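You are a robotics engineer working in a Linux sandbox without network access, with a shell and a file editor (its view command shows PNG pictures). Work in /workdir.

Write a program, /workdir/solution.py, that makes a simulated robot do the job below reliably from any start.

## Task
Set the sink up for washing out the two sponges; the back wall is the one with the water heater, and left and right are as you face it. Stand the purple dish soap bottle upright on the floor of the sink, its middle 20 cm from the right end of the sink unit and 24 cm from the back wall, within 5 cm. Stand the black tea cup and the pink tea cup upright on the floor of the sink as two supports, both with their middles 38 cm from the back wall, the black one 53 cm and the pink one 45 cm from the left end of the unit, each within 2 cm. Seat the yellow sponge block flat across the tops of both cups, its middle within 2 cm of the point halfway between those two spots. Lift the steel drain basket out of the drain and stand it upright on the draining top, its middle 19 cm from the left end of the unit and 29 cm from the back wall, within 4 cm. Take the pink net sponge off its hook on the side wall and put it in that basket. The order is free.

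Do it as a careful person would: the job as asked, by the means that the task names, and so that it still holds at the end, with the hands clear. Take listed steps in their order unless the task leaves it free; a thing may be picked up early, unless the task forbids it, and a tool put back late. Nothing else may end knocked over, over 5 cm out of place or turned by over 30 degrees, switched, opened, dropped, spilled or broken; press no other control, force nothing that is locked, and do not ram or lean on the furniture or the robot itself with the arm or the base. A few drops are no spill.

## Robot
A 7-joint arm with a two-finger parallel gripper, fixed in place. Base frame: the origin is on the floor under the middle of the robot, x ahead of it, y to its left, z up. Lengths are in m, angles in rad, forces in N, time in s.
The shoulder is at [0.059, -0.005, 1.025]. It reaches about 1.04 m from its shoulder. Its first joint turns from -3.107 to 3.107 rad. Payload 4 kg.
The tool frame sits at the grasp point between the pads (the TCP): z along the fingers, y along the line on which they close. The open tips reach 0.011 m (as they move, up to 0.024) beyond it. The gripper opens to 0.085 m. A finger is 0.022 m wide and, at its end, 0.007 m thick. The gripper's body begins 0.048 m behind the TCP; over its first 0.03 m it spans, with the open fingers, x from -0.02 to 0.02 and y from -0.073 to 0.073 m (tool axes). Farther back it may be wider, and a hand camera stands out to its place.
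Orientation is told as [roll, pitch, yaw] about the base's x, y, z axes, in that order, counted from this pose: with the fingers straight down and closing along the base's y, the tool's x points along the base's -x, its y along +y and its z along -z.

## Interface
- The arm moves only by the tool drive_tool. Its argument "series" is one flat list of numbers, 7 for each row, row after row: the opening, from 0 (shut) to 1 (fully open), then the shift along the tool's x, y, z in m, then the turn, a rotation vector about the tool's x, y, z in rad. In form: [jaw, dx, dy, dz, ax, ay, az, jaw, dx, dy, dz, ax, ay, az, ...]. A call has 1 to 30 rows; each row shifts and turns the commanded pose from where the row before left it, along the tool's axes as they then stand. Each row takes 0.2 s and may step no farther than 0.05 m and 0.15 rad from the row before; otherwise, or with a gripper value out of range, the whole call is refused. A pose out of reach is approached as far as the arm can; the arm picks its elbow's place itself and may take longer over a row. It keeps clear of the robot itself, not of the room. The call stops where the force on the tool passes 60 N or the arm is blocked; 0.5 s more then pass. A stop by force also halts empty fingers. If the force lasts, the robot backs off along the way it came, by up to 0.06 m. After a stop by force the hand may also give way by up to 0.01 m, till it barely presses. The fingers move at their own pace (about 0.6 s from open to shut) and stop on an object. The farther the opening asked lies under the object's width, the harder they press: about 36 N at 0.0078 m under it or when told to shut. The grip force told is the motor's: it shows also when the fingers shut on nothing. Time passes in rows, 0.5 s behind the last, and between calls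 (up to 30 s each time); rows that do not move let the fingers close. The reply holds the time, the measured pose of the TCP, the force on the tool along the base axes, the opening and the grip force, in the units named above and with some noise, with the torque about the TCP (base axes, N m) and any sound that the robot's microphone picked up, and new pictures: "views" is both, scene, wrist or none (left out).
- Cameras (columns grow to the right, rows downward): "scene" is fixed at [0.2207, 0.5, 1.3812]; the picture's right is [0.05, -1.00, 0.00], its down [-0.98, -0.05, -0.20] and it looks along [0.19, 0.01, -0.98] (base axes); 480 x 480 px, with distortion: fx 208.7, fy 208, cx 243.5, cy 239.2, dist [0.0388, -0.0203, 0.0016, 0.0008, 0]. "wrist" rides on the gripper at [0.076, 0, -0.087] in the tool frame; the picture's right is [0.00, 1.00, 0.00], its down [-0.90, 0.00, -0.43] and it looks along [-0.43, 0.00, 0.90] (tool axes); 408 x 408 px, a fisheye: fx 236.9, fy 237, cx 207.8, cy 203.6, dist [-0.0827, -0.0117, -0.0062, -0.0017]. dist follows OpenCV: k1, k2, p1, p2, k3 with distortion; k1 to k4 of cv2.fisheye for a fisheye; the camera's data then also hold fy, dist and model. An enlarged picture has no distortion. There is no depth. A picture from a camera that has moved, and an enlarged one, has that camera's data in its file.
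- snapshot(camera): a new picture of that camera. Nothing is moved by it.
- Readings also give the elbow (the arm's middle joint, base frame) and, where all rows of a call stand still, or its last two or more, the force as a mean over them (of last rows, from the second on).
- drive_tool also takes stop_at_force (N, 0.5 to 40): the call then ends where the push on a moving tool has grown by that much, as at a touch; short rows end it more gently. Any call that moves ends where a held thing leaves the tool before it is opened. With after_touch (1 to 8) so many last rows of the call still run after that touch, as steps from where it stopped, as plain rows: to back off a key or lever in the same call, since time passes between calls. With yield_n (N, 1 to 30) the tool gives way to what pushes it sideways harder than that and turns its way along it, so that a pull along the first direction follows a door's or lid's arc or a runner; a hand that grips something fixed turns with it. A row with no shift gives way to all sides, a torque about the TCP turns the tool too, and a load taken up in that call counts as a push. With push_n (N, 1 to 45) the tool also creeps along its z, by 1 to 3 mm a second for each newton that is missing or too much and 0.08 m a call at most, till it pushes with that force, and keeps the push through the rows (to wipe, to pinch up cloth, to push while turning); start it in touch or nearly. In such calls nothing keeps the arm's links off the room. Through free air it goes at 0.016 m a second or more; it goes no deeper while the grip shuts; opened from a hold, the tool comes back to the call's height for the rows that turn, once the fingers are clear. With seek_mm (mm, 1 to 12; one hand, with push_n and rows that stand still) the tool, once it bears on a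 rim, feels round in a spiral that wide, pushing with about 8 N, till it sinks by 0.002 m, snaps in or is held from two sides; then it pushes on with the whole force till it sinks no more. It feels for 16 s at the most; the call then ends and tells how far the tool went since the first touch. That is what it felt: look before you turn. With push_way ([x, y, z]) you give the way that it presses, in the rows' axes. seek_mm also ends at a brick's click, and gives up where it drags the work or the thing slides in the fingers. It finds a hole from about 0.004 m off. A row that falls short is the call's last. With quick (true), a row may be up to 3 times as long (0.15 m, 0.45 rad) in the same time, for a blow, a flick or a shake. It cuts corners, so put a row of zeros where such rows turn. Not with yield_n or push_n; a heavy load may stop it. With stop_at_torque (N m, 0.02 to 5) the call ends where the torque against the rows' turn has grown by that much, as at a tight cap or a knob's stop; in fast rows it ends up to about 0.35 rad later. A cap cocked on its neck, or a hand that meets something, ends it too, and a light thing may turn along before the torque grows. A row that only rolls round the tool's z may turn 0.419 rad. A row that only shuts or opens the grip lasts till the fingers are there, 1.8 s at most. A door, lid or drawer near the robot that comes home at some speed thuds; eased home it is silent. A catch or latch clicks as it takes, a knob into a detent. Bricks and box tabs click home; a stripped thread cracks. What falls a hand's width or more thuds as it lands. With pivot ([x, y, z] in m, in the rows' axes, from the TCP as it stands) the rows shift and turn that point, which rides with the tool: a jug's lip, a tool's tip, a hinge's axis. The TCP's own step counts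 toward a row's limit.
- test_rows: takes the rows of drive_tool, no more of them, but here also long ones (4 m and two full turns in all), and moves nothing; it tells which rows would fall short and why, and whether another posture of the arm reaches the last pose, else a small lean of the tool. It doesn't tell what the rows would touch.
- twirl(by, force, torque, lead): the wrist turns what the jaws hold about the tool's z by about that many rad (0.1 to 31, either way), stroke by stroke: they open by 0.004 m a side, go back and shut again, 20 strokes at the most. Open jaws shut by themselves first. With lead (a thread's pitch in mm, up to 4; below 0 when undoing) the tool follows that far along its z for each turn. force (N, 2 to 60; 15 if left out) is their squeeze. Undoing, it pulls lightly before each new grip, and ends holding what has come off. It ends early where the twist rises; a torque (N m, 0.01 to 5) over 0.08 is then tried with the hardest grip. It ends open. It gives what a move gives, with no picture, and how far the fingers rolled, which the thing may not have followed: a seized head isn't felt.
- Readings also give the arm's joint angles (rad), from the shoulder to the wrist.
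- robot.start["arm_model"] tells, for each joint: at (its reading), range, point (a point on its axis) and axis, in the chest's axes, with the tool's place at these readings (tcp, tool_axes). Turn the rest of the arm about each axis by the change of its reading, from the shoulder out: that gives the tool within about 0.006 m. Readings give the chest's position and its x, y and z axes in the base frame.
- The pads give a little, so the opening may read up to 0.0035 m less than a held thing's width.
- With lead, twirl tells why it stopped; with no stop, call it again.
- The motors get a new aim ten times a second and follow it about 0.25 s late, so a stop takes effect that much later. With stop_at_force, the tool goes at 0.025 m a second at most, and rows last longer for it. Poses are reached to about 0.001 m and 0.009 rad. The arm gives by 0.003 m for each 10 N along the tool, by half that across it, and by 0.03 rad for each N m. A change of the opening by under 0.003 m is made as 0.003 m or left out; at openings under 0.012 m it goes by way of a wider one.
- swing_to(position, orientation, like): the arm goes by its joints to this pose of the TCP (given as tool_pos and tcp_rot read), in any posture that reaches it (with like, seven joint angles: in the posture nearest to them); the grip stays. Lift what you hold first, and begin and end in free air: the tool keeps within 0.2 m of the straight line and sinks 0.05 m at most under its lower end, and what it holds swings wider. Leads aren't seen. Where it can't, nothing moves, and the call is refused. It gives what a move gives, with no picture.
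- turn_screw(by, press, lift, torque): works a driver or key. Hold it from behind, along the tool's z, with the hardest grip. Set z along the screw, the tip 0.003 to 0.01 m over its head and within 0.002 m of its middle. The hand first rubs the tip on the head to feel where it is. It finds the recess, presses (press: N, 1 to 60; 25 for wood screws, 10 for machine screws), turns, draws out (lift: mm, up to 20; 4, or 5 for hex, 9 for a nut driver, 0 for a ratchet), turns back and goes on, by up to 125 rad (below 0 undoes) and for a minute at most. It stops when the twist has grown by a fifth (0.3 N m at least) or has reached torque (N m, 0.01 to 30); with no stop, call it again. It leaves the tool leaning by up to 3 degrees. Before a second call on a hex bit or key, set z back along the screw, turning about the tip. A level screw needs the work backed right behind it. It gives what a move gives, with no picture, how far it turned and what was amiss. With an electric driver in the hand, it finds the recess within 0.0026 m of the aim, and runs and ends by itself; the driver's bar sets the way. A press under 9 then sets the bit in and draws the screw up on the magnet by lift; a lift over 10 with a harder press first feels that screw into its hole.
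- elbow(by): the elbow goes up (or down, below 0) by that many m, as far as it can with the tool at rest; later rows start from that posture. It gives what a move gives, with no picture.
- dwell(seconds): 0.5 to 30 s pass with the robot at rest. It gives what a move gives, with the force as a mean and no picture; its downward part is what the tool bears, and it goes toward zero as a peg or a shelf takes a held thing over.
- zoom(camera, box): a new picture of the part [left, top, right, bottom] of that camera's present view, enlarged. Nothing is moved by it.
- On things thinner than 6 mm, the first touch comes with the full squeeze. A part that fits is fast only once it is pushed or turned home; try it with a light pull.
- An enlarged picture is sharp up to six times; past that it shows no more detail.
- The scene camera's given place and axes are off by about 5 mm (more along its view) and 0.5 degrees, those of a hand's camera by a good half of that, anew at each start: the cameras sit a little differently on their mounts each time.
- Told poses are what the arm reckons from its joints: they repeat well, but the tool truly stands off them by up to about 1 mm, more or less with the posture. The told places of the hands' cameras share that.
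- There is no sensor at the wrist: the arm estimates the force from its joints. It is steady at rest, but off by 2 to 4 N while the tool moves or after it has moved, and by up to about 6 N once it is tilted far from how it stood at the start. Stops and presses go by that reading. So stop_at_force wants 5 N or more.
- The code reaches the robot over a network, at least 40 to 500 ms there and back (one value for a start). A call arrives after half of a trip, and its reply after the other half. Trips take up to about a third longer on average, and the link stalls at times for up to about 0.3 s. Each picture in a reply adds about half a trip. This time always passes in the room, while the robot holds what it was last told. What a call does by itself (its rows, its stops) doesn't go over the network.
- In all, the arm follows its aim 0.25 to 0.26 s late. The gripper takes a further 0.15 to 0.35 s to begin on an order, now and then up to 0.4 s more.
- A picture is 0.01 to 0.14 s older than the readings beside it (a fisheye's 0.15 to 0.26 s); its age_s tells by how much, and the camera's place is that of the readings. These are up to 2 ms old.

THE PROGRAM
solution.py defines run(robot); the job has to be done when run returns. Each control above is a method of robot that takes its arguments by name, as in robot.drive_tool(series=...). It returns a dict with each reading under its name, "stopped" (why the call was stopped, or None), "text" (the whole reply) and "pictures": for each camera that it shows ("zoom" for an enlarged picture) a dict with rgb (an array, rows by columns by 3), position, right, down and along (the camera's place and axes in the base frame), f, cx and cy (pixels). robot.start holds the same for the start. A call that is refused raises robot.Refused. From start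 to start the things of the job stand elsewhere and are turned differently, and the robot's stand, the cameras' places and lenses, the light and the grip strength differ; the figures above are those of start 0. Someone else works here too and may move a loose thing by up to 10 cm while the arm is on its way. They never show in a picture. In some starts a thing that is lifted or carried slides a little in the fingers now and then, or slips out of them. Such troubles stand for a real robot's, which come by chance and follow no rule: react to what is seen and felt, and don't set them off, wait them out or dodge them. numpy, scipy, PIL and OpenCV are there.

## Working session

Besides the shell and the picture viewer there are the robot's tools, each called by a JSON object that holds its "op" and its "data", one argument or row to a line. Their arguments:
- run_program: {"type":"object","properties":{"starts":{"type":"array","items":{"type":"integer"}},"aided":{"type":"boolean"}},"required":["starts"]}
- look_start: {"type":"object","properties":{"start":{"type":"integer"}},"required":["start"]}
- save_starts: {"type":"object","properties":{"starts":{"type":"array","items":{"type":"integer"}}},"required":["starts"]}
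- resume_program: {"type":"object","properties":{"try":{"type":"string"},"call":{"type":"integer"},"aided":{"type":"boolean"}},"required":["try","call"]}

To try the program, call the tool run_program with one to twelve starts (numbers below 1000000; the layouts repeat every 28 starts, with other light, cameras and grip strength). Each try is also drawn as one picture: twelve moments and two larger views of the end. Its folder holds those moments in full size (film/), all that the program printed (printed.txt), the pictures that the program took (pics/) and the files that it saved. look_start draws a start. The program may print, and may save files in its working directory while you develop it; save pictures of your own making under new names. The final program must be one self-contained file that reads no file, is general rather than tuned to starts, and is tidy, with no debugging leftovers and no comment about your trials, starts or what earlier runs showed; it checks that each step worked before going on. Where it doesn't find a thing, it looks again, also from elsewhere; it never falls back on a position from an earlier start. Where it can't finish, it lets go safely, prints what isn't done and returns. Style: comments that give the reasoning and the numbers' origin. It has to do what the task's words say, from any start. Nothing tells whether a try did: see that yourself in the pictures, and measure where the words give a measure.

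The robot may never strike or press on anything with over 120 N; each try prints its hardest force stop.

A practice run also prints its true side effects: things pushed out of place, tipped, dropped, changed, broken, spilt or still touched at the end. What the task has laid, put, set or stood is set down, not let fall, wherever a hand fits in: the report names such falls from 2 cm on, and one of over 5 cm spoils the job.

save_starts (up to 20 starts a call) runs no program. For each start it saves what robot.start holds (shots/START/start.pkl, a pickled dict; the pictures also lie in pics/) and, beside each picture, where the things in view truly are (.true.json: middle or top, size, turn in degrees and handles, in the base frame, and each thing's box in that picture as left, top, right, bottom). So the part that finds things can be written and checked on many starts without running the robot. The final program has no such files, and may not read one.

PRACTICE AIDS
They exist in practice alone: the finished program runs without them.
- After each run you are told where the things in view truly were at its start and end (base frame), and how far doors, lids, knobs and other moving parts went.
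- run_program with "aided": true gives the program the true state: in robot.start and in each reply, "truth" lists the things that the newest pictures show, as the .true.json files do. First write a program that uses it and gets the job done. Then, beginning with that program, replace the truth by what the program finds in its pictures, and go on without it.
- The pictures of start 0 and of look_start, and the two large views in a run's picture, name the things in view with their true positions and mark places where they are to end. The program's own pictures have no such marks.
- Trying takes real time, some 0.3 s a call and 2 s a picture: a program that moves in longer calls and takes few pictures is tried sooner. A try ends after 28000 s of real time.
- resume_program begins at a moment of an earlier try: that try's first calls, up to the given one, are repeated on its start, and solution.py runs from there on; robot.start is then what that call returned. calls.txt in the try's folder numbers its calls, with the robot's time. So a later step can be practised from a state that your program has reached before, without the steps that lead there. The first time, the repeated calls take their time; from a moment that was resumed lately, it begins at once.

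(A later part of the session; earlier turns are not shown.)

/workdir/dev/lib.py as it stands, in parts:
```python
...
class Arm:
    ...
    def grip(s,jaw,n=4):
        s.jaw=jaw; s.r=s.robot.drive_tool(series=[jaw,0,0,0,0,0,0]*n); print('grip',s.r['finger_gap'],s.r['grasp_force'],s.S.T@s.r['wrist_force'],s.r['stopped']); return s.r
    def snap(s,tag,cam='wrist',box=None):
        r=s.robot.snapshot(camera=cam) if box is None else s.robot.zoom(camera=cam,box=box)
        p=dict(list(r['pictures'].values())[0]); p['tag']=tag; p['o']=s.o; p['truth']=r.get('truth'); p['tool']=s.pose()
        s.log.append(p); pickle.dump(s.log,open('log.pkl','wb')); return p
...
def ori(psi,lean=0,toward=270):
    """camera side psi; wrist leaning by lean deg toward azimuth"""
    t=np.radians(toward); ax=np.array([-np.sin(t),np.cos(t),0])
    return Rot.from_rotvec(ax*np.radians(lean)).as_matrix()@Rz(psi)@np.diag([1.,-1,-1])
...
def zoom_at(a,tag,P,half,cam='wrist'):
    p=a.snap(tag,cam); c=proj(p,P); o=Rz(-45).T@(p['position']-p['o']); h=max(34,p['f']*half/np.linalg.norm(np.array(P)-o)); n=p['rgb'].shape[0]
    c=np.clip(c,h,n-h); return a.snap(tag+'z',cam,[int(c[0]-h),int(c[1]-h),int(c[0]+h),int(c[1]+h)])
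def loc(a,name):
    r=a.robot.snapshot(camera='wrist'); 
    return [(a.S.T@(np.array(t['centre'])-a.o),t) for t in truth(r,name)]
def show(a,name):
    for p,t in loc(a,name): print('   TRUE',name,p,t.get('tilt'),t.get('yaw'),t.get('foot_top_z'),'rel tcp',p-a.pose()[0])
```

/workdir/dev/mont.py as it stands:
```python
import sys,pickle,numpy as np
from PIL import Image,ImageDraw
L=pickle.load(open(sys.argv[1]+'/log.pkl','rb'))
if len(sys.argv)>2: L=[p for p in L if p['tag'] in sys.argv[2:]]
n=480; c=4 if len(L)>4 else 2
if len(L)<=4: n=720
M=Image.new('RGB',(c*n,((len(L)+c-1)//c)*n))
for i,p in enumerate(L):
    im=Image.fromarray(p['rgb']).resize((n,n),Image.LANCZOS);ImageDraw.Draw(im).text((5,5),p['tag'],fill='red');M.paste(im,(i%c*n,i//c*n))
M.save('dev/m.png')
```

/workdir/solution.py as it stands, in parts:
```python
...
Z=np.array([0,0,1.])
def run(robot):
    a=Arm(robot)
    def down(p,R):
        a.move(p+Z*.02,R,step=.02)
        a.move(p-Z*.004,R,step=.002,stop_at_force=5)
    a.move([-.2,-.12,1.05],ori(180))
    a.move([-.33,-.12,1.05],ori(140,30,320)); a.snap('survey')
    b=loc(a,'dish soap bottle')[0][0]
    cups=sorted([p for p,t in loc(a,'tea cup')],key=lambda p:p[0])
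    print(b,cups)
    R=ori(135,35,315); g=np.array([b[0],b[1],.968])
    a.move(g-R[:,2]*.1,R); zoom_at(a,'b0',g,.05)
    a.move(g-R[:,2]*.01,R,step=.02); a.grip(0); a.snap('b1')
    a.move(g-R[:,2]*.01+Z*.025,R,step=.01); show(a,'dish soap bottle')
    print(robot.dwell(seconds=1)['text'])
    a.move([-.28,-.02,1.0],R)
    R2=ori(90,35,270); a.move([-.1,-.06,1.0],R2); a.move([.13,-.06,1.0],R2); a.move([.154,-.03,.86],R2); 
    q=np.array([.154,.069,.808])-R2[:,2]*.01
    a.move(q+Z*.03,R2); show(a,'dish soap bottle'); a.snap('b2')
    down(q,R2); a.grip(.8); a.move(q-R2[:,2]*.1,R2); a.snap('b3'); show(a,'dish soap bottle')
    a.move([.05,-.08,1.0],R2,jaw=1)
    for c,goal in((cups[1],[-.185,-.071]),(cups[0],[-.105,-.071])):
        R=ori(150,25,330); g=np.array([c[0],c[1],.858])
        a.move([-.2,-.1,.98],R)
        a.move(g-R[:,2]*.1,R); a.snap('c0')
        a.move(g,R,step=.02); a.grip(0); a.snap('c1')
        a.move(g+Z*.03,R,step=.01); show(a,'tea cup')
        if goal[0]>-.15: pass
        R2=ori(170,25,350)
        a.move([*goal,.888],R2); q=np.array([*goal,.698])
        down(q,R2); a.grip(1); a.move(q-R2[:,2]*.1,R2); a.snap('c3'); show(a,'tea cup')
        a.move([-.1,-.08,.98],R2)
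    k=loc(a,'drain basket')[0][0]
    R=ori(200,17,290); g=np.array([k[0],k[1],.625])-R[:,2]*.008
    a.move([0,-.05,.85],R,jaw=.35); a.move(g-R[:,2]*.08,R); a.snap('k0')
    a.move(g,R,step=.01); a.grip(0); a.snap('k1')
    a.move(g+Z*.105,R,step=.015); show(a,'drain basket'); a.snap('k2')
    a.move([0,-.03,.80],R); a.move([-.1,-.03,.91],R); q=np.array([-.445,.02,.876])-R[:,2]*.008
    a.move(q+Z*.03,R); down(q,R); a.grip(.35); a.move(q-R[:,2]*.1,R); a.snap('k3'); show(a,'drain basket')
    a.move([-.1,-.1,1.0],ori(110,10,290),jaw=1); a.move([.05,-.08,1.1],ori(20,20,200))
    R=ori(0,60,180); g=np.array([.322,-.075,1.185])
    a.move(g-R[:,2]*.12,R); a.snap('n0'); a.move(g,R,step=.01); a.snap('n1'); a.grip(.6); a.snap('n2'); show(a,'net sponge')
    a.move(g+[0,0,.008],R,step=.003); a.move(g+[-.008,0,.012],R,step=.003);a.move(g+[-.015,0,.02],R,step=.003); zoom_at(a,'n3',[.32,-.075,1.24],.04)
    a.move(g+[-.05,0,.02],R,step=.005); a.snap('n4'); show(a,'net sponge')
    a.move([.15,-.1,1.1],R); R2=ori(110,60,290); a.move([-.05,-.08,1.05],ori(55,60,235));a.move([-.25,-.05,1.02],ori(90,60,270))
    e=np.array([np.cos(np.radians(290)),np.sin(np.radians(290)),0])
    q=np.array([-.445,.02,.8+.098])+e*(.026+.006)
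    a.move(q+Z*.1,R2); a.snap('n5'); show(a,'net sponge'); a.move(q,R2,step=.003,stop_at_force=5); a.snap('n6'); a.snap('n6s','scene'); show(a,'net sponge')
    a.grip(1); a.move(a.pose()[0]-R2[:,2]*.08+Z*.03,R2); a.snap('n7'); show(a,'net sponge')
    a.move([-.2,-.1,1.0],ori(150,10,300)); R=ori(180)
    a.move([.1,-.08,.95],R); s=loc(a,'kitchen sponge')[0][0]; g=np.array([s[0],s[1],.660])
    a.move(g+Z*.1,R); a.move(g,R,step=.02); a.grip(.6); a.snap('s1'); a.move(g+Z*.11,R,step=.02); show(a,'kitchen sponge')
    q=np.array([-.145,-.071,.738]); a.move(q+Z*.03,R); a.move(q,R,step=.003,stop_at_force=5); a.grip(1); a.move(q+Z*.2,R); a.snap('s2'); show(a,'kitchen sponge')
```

{"op": "run_program", "data": {
  "starts": [0],
  "aided": true
}}

```text
start 0: the program ran to its end; ended at 220 s after 126 calls; force stops 0; side effects: none; picture: runs/006_start0/film.png
truly, at the start (base frame, m): dish soap bottle middle [0.152, 0.668, 0.894], turned 136.0 degrees; sink bowl top [0.485, 0.35, 0.64], turned -45.0 degrees; tea cup middle [-0.014, 0.664, 0.839], turned -88.0 degrees; tea cup middle [0.141, 0.566, 0.839], turned -45.0 degrees; kitchen sponge middle [0.516, 0.205, 0.655]; drain basket middle [0.52, 0.382, 0.588], turned -25.0 degrees; draining top top [0.127, 0.651, 0.8], turned -45.0 degrees; net sponge middle [0.662, 0.066, 1.163], turned -40.0 degrees; heater outlet lever middle [0.513, 0.409, 0.94], turned to 0.0 degrees (shut 0.0, open 70.0); cold tap spout middle [0.675, 0.415, 0.922], turned to 0.0 degrees (shut 0.0, open 100.0); heater outlet hose middle [0.483, 0.523, 0.988], turned to 0.0 degrees (shut 0.0, open 40.0); cold tap handle middle [0.693, 0.502, 1.042], turned to 0.0 degrees (shut 0.0, open 150.0); heater water valve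 middle [0.655, 0.54, 1.049], turned to 180.0 degrees (shut 0.0, open 180.0)
truly, at the end (base frame, m): dish soap bottle middle [0.641, 0.291, 0.734], turned 92.0 degrees; sink bowl top [0.485, 0.35, 0.64], turned -45.0 degrees; tea cup middle [0.361, 0.374, 0.679], turned -63.0 degrees; tea cup middle [0.303, 0.43, 0.679], turned -24.0 degrees; kitchen sponge middle [0.332, 0.402, 0.733]; drain basket middle [0.185, 0.679, 0.838], turned -25.0 degrees; draining top top [0.127, 0.651, 0.8], turned -45.0 degrees; net sponge middle [0.169, 0.651, 0.877], turned 71.0 degrees; heater outlet lever middle [0.513, 0.409, 0.94], turned to 0.0 degrees (shut 0.0, open 70.0); heater outlet hose middle [0.483, 0.523, 0.988], turned to 0.0 degrees (shut 0.0, open 40.0); heater ignition button middle [0.451, 0.593, 1.093], slid to -0.0 (shut 0.0, open 0.005); heater temperature dial middle [0.462, 0.604, 1.093], turned to 100.0 degrees (shut 0.0, open 200.0); cold tap spout middle [0.675, 0.415, 0.922], turned to 0.0 degrees (shut 0.0, open 100.0); heater water valve middle [0.655, 0.54, 1.049], turned to 180.0 degrees (shut 0.0, open 180.0); cold tap handle middle [0.693, 0.502, 1.042], turned to 0.0 degrees (shut 0.0, open 150.0); heater battery drawer middle [0.392, 0.781, 1.076], slid to 0.0 (shut 0.0, open 0.085)
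truly, parts that move: heater outlet lever turns from 0 (shut) to 70 (open) degrees: 0 at the start, 0 to 0 on the way, 0 at the end; cold tap spout turns from 0 (shut) to 100 (open) degrees: 0 at the start, 0 to 0 on the way, 0 at the end; heater outlet hose turns from 0 (shut) to 40 (open) degrees: 0 at the start, 0 to 0 on the way, 0 at the end; cold tap handle turns from 0 (shut) to 150 (open) degrees: 0 at the start, 0 to 0 on the way, 0 at the end; heater water valve turns from 0 (shut) to 180 (open) degrees: 180 at the start, 180 to 180 on the way, 180 at the end; heater ignition button slides from 0 (shut) to 5 (open) mm: -0 at the start, -0 to -0 on the way, -0 at the end; heater temperature dial turns from 0 (shut) to 200 (open) degrees: 100 at the start, 100 to 100 on the way, 100 at the end; heater battery drawer slides from 0 (shut) to 85 (open) mm: 0 at the start, 0 to 0 on the way, 0 at the end
98 ] err [-0.001   0.0002  0.0023] rot err 0.013 F [-1.2728 -0.1414  6.7   ] gap 0.0524 2.5 q [1.26, 0.789, -0.459, 1.986, 2.4, 0.881, -2.548] elb [-0.1825 -0.2815  1.3229] 
   TRUE net sponge [-0.437  -0.0057  0.878 ] 4 73.0 [0.802, 0.953] rel tcp [-0.002   0.0042 -0.0223]
grip 0.0848 0.0 [-1.1314 -0.4243  2.1   ] None
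move [-0.4105 -0.0751  0.9666] err [0.0002 0.0005 0.0003] rot err 0.004 F [-1.2021 -2.0506  0.3   ] gap 0.0848 0.2 q [1.288, 0.543, -0.499, 2.145, 2.224, 0.834, -2.487] elb [-0.1515 -0.3564  1.3871] 
   TRUE net sponge [-0.4363 -0.0106  0.877 ] 1 71.0 [0.803, 0.95] rel tcp [-0.026   0.064  -0.0899]
move [-0.2 -0.1  1. ] err [-0.0009 -0.0008 -0.0003] rot err 0.003 F [-1.9092 -1.0607  0.9   ] gap 0.0848 0.1 q [0.342, 0.564, -1.162, 1.628, 0.585, 1.141, 0.225] elb [ 0.0502 -0.3528  1.3831] 
move [ 0.1  -0.08  0.95] err [ 0.0003 -0.0004 -0.0003] rot err 0.007 F [-1.6971 -0.8485 -0.9   ] gap 0.0848 0.1 q [-0.161, 0.845, -1.241, 1.464, 0.798, 1.396, 1.243] elb [ 0.2041 -0.374   1.3079] 
move [ 0.1245 -0.0806  0.76  ] err [0.0012 0.0001 0.0015] rot err 0.006 F [-1.8385 -1.2728 -1.7   ] gap 0.0848 0.0 q [-0.133, 1.098, -1.025, 1.641, 1.07, 1.052, 1.119] elb [ 0.2481 -0.3289  1.2209] 
move [ 0.1245 -0.0806  0.66  ] err [ 0.0003 -0.0004 -0.0009] rot err 0.004 F [-0.495   0.2121 -0.4   ] gap 0.0848 0.0 q [-0.077, 1.26, -0.89, 1.632, 1.223, 0.909, 1.031] elb [ 0.2546 -0.2942  1.158 ] 
grip 0.0524 5.3 [-0.8485 -0.1414  0.9   ] None
move [ 0.1245 -0.0806  0.77  ] err [-0.0009  0.0001 -0.0023] rot err 0.004 F [-0.1414 -0.4243 -1.    ] gap 0.0524 4.4 q [-0.136, 1.098, -1.047, 1.632, 1.066, 1.082, 1.117] elb [ 0.249  -0.3294  1.2211] 
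   TRUE kitchen sponge [ 0.123  -0.0806  0.761 ] None None None rel tcp [-0.0005 -0.0001 -0.0067]
move [-0.145 -0.071  0.768] err [ 0.     -0.0015  0.0012] rot err 0.003 F [ 0.2828 -0.1414  0.3   ] gap 0.0524 4.2 q [0.412, 1.051, -1.004, 1.695, 1.035, 1.018, 0.557] elb [ 0.0863 -0.2138  1.239 ] 
move [-0.145 -0.071  0.738] err [-0.0001  0.0001  0.0011] rot err 0.006 F [-0.2121 -1.7678  1.6   ] gap 0.0524 4.5 q [0.422, 1.105, -0.974, 1.7, 1.096, 0.976, 0.525] elb [ 0.0868 -0.2016  1.2189] 
grip 0.0852 0.0 [-0.6364 -1.7678 -0.2   ] None
move [-0.145 -0.071  0.938] err [ 0.0001 -0.0001  0.0011] rot err 0.002 F [-0.5657 -0.4243 -2.    ] gap 0.0852 0.1 q [0.342, 0.836, -1.216, 1.506, 0.792, 1.354, 0.735] elb [ 0.087  -0.2737  1.3119] 
   TRUE kitchen sponge [-0.145  -0.0714  0.733 ] None None None rel tcp [-0.0001 -0.0004 -0.2061]
```

```bash
cd /workdir; sed -e 's/rot err//; s/ q \[.*elb/ elb/' runs/006_start0/printed.txt | grep -v '^move.*None$' | grep -E 'TRUE|grip|force|F \[.* ([3-9]|[1-9][0-9])\.[0-9] +\]|stop' | cut -c1-260; python3 dev/mont.py runs/006_start0 survey b0z b1 b2 c1 c3 k0 k2 k3 n0 n2 n3z n5 n6s n7 s2
```

```text
grip 0.0275 35.8 [-0.2121  0.9192  0.7   ] None
   TRUE dish soap bottle [-0.461  -0.0113  0.919 ] 0 137.0 [0.824, 1.014] rel tcp [-0.0049  0.0032 -0.0818]
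wrist_force: [1.1, -0.2, -2.3]
mean force: [1.18, -0.19, -2.31]
grasp_force: 36.1
   TRUE dish soap bottle [0.1527 0.0693 0.764 ] 1 91.0 [0.669, 0.859] rel tcp [-0.0011  0.0059 -0.0817]
move [0.154  0.0633 0.8122] err [-0.0008 -0.0004  0.0048]  0.004 F [-1.0607 -1.7678 -0.9   ] gap 0.0275 35.5 elb [ 0.1421 -0.3133  1.314 ] stopped in row 13: the force on the tool changed by as much as was asked; the commanded pose now lies on the row's line, 
grip 0.0683 0.0 [-0.1414 -1.4142  0.4   ] None
   TRUE dish soap bottle [0.152  0.0686 0.734 ] 0 92.0 [0.64, 0.829] rel tcp [-0.0013  0.0627 -0.164 ]
grip 0.0636 35.5 [ 0.2828 -0.4243 -0.4   ] None
   TRUE tea cup [-0.5749 -0.1308  0.839 ] 0 -88.0 [0.8, 0.878] rel tcp [-0.179  -0.0399 -0.0484]
   TRUE tea cup [-0.396  -0.0919  0.868 ] 0 -45.0 [0.829, 0.908] rel tcp [-0.0001 -0.001  -0.0194]
move [-0.185 -0.071  0.694] err [ 0.     -0.0006  0.0045]  0.008 F [0.495  0.2121 0.    ] gap 0.0636 34.8 elb [ 0.0878 -0.2109  1.233 ] stopped in row 13: the force on the tool changed by as much as was asked; the commanded pose now lies on the row's line, as 
grip 0.0852 0.1 [-0.      0.2828  0.    ] None
   TRUE tea cup [-0.5749 -0.1308  0.839 ] 0 -88.0 [0.8, 0.878] rel tcp [-0.4318 -0.0527  0.051 ]
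   TRUE tea cup [-0.1853 -0.0721  0.679 ] 0 -24.0 [0.64, 0.718] rel tcp [-0.0422  0.006  -0.109 ]
grip 0.0648 35.9 [0.9192 0.495  2.3   ] None
   TRUE tea cup [-0.5749 -0.1322  0.868 ] 0 -87.0 [0.829, 0.907] rel tcp [-0.0002 -0.0006 -0.0189]
   TRUE tea cup [-0.1853 -0.0721  0.679 ] 0 -24.0 [0.64, 0.718] rel tcp [ 0.3894  0.0595 -0.2079]
move [-0.105 -0.071  0.694] err [0.0003 0.0004 0.0048]  0.007 F [-0.2121 -0.6364  1.6   ] gap 0.0644 33.6 elb [ 0.1755 -0.2461  1.208 ] stopped in row 13: the force on the tool changed by as much as was asked; the commanded pose now lies on the row's line, as 
grip 0.0852 0.0 [-0.2828 -0.7071  1.    ] None
   TRUE tea cup [-0.1047 -0.0707  0.679 ] 0 -63.0 [0.64, 0.718] rel tcp [-0.0406  0.0078 -0.1084]
   TRUE tea cup [-0.1853 -0.0721  0.679 ] 0 -24.0 [0.64, 0.718] rel tcp [-0.1212  0.0064 -0.1084]
grip 0.0036 31.7 [-0.5657 -1.6971  2.    ] None
   TRUE drain basket [0.0021 0.0488 0.694 ] 0 -25.0 [0.655, 0.732] rel tcp [-0.0006  0.0037 -0.0442]
move [-0.4442  0.0178  0.8797] err [-0.0002  0.0002  0.0029]  0.004 F [-1.2021 -0.3536  3.6   ] gap 0.0036 31.8 elb [-0.1549 -0.2213  1.2699] 
grip 0.0299 0.0 [-0.6364 -0.495  -0.5   ] None
   TRUE drain basket [-0.4448  0.0205  0.838 ] 0 -25.0 [0.8, 0.877] rel tcp [-0.0105  0.031  -0.1405]
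grip 0.0524 2.2 [-2.4042 -0.4243  1.5   ] None
   TRUE net sponge [ 0.3295 -0.075   1.163 ] 2 -40.0 [1.089, 1.237] rel tcp [ 0.0076  0.     -0.0215]
move [ 0.307 -0.075  1.205] err [-0.      0.0003 -0.0011]  0.009 F [-2.1213 -1.6971 -4.5   ] gap 0.052 1.9 elb [-0.0191 -0.3797  1.4091] stopped in row 4: the held thing left the tool; the commanded pose is now the measured one
   TRUE net sponge [ 0.2779 -0.0742  1.18  ] 4 -38.0 [1.105, 1.256] rel tcp [ 0.006   0.0009 -0.0255]
   TRUE net sponge [-0.4363 -0.0049  0.975 ] 4 72.0 [0.9, 1.05] rel tcp [-0.0016  0.0054 -0.0238]
move [-0.4341 -0.0101  0.898 ] err [-0.001   0.0002  0.0023]  0.013 F [-1.2728 -0.1414  6.7   ] gap 0.0524 2.5 elb [-0.1825 -0.2815  1.3229] 
   TRUE net sponge [-0.437  -0.0057  0.878 ] 4 73.0 [0.802, 0.953] rel tcp [-0.002   0.0042 -0.0223]
grip 0.0848 0.0 [-1.1314 -0.4243  2.1   ] None
   TRUE net sponge [-0.4363 -0.0106  0.877 ] 1 71.0 [0.803, 0.95] rel tcp [-0.026   0.064  -0.0899]
grip 0.0524 5.3 [-0.8485 -0.1414  0.9   ] None
   TRUE kitchen sponge [ 0.123  -0.0806  0.761 ] None None None rel tcp [-0.0005 -0.0001 -0.0067]
grip 0.0852 0.0 [-0.6364 -1.7678 -0.2   ] None
   TRUE kitchen sponge [-0.145  -0.0714  0.733 ] None None None rel tcp [-0.0001 -0.0004 -0.2061]
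```

View /workdir/dev/m.png

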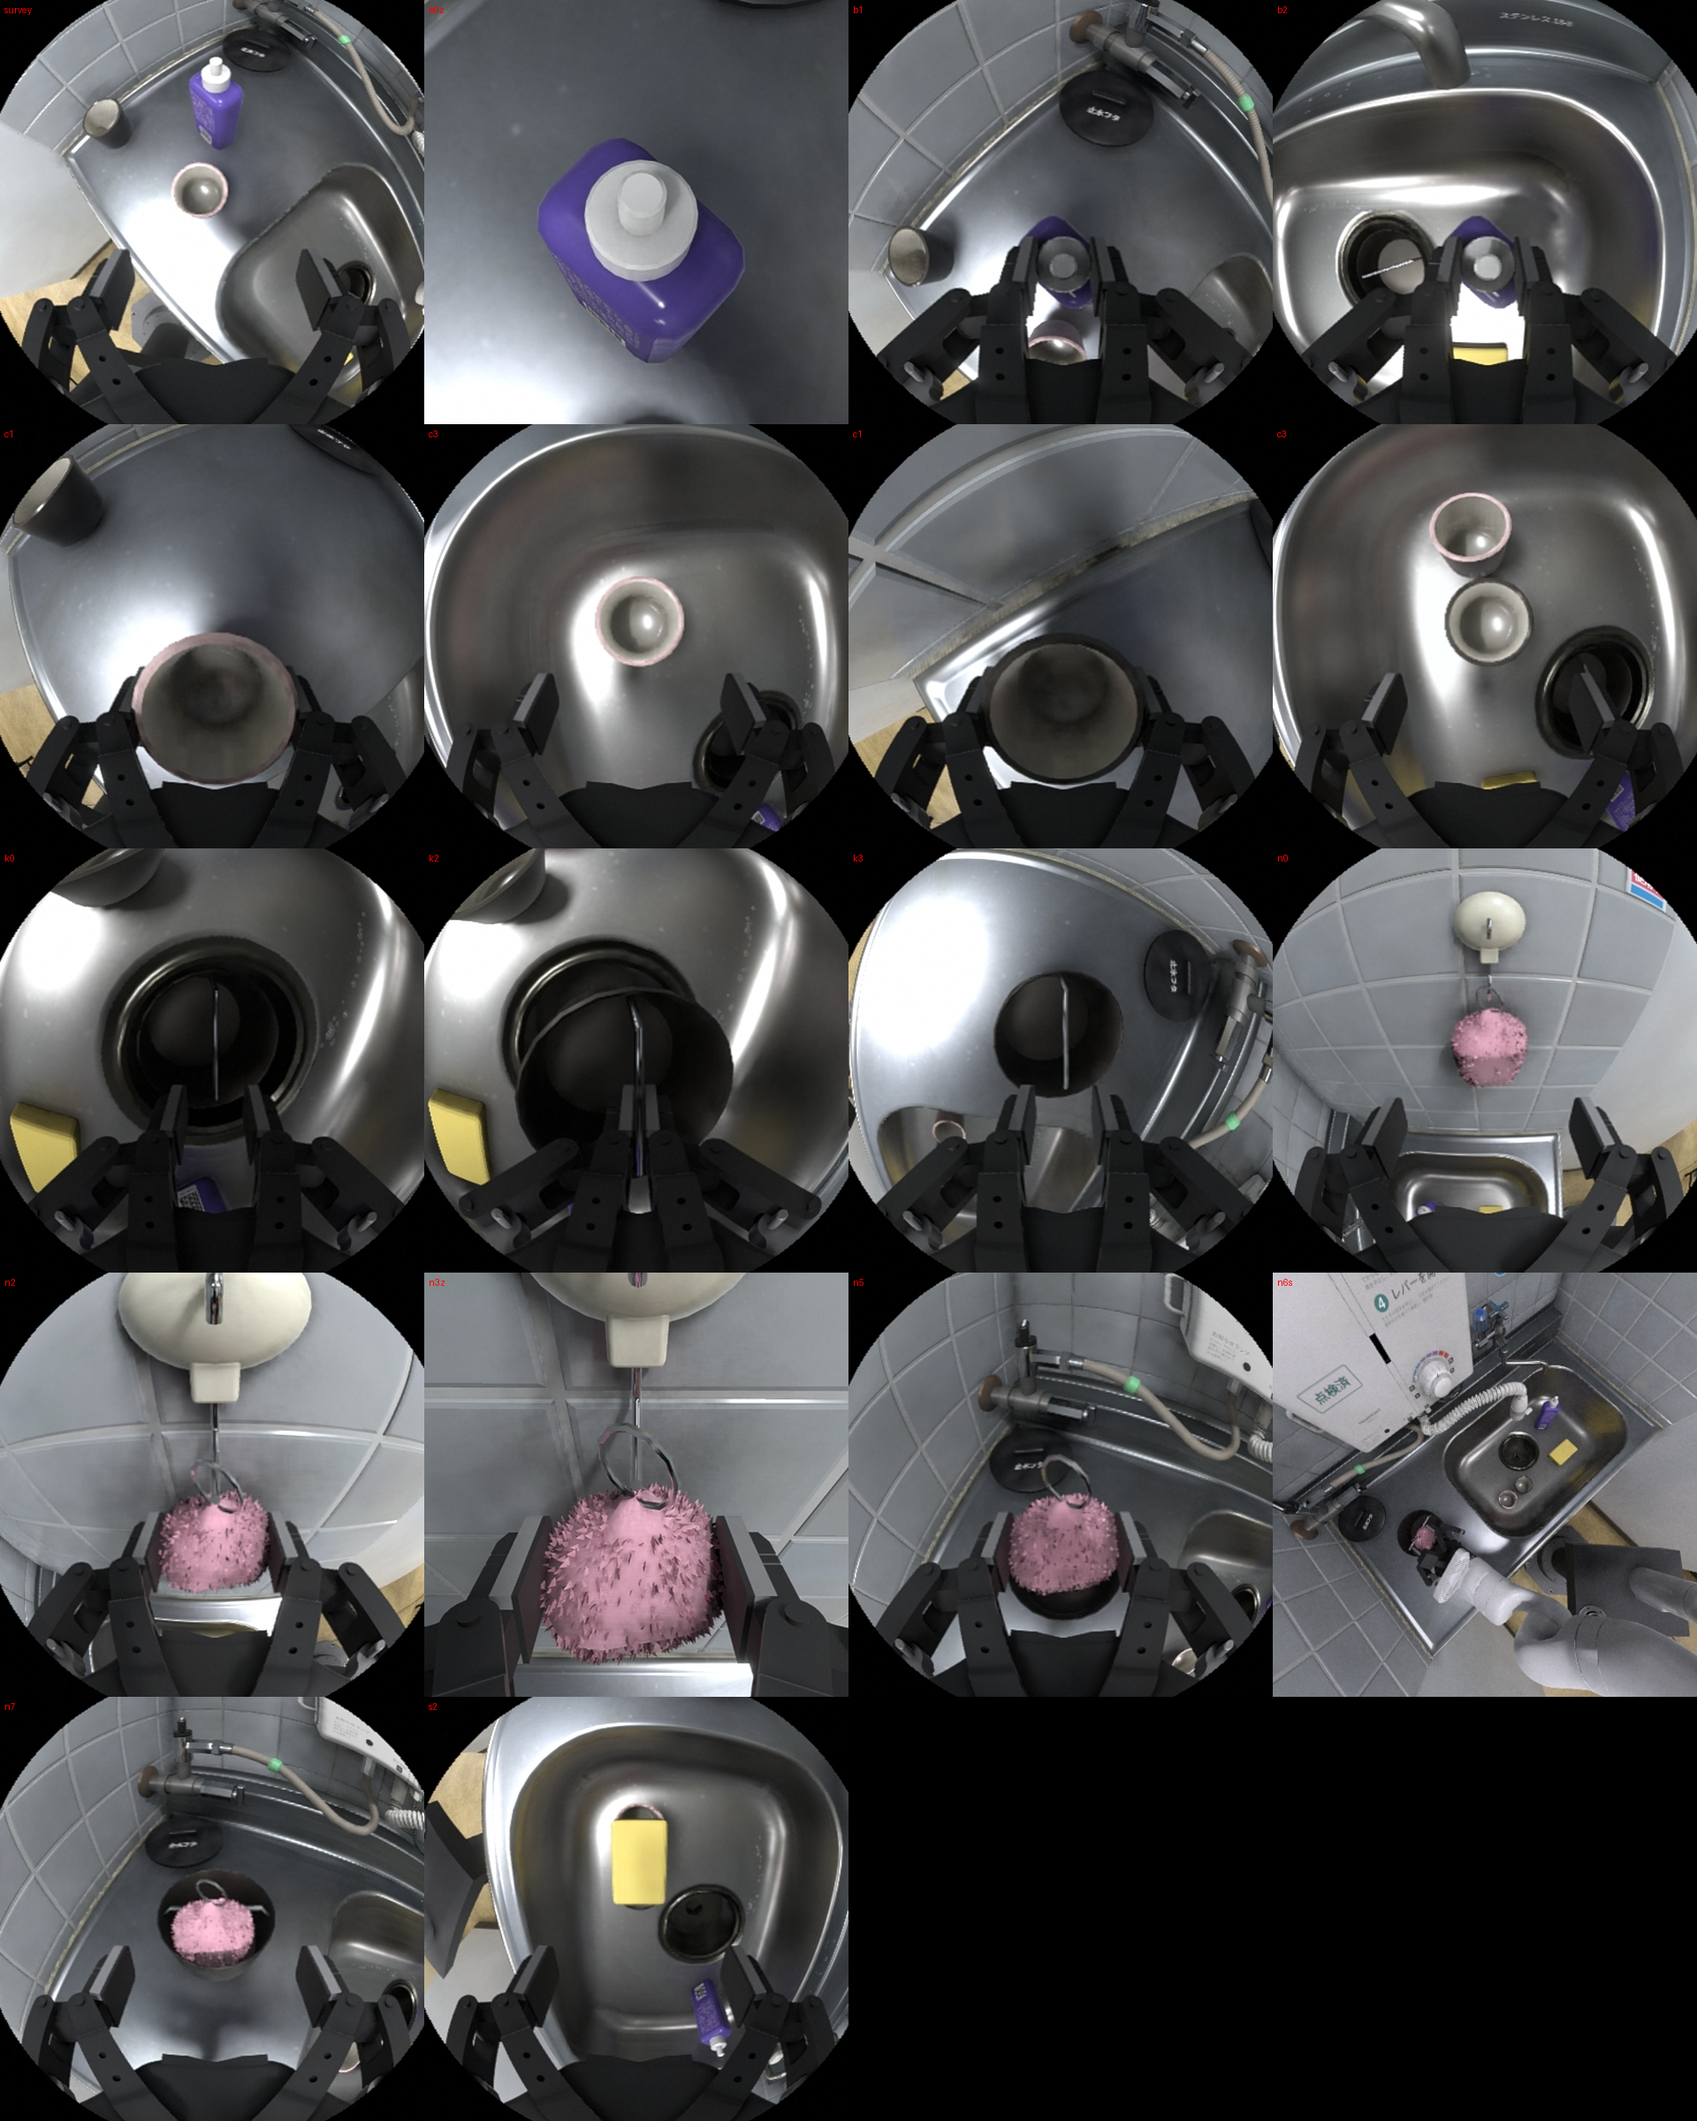

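```bash
cd /workdir; python3 - <<'E'
s=open('solution.py').read()
s=s.replace("def run(robot):\n    a=Arm(robot)\n","""_f=open('out.txt','w')
import builtins
def print(*x): builtins.print(*x,file=_f,flush=True)
def run(robot):
    a=Arm(robot)
    mv=a.move
    def move(*x,**k):
        r=mv(*x,**k)
        if r['stopped'] and 'left the tool' in r['stopped']:
            builtins.print('LEFT',r['text'][:60].replace('\\n',' '),r['finger_gap'],[l for l in r['text'].split('\\n') if 'sound' in l or 'heard' in l]); print(r['text']); robot.dwell(seconds=1); a.snap('drop'); a.snap('drops','scene')
            for n in('dish soap bottle','tea cup','drain basket','net sponge','kitchen sponge'): show(a,n)
            if r['finger_gap']<.05 or r['grasp_force']<1: raise SystemError
        return r
    a.move=move
    try: job(robot,a)
    except SystemError: pass
def job(robot,a):
    def up(): a.r=robot.elbow(by=.15)
""")
s=s.replace("a.move([-.2,-.12,1.05],ori(180))","a.move([-.2,-.12,1.07],ori(180)); up()")
s=s.replace("a.move([-.33,-.12,1.05],ori(140,30,320))","a.move([-.33,-.12,1.07],ori(140,30,320))")
s=s.replace("a.move([-.2,-.1,1.0],ori(150,10,300));","a.move([-.2,-.1,1.0],ori(150,10,300)); up(); up();")
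s=s.replace("a.snap('b0')","").replace("zoom_at(a,'b0',g,.05)","a.snap('b0'); b=loc(a,'dish soap bottle')[0][0]; print('again',b); g=np.array([b[0],b[1],.968]); a.move(g-R[:,2]*.1,R)")
s=s.replace("a.move(g-R[:,2]*.1,R); a.snap('c0')","a.move(g-R[:,2]*.1,R); a.snap('c0'); c=min([p for p,t in loc(a,'tea cup')],key=lambda p:np.linalg.norm(p-g)); print('again',c); g[:2]=c[:2]; a.move(g-R[:,2]*.1,R)")
s=s.replace("a.snap('n1'); a.grip(.6)","a.grip(.45)").replace("zoom_at(a,'n3',[.32,-.075,1.24],.04)","")
s=s.replace("a.grip(.6); a.snap('s1')","a.grip(.5); a.snap('s1')")
s=s.replace("a.move([*goal,.888],R2);","a.move([*goal,.888],R2); show(a,'tea cup');").replace("a.move(q+Z*.03,R); down","a.move(q+Z*.03,R); show(a,'drain basket'); down")
s=s.replace("a.move(q+Z*.03,R); a.move(q,R,step=.003","a.move(q+Z*.03,R); show(a,'kitchen sponge'); a.move(q,R,step=.003")
open('solution.py','w').write(s)
E
```

```text
(no output)
```

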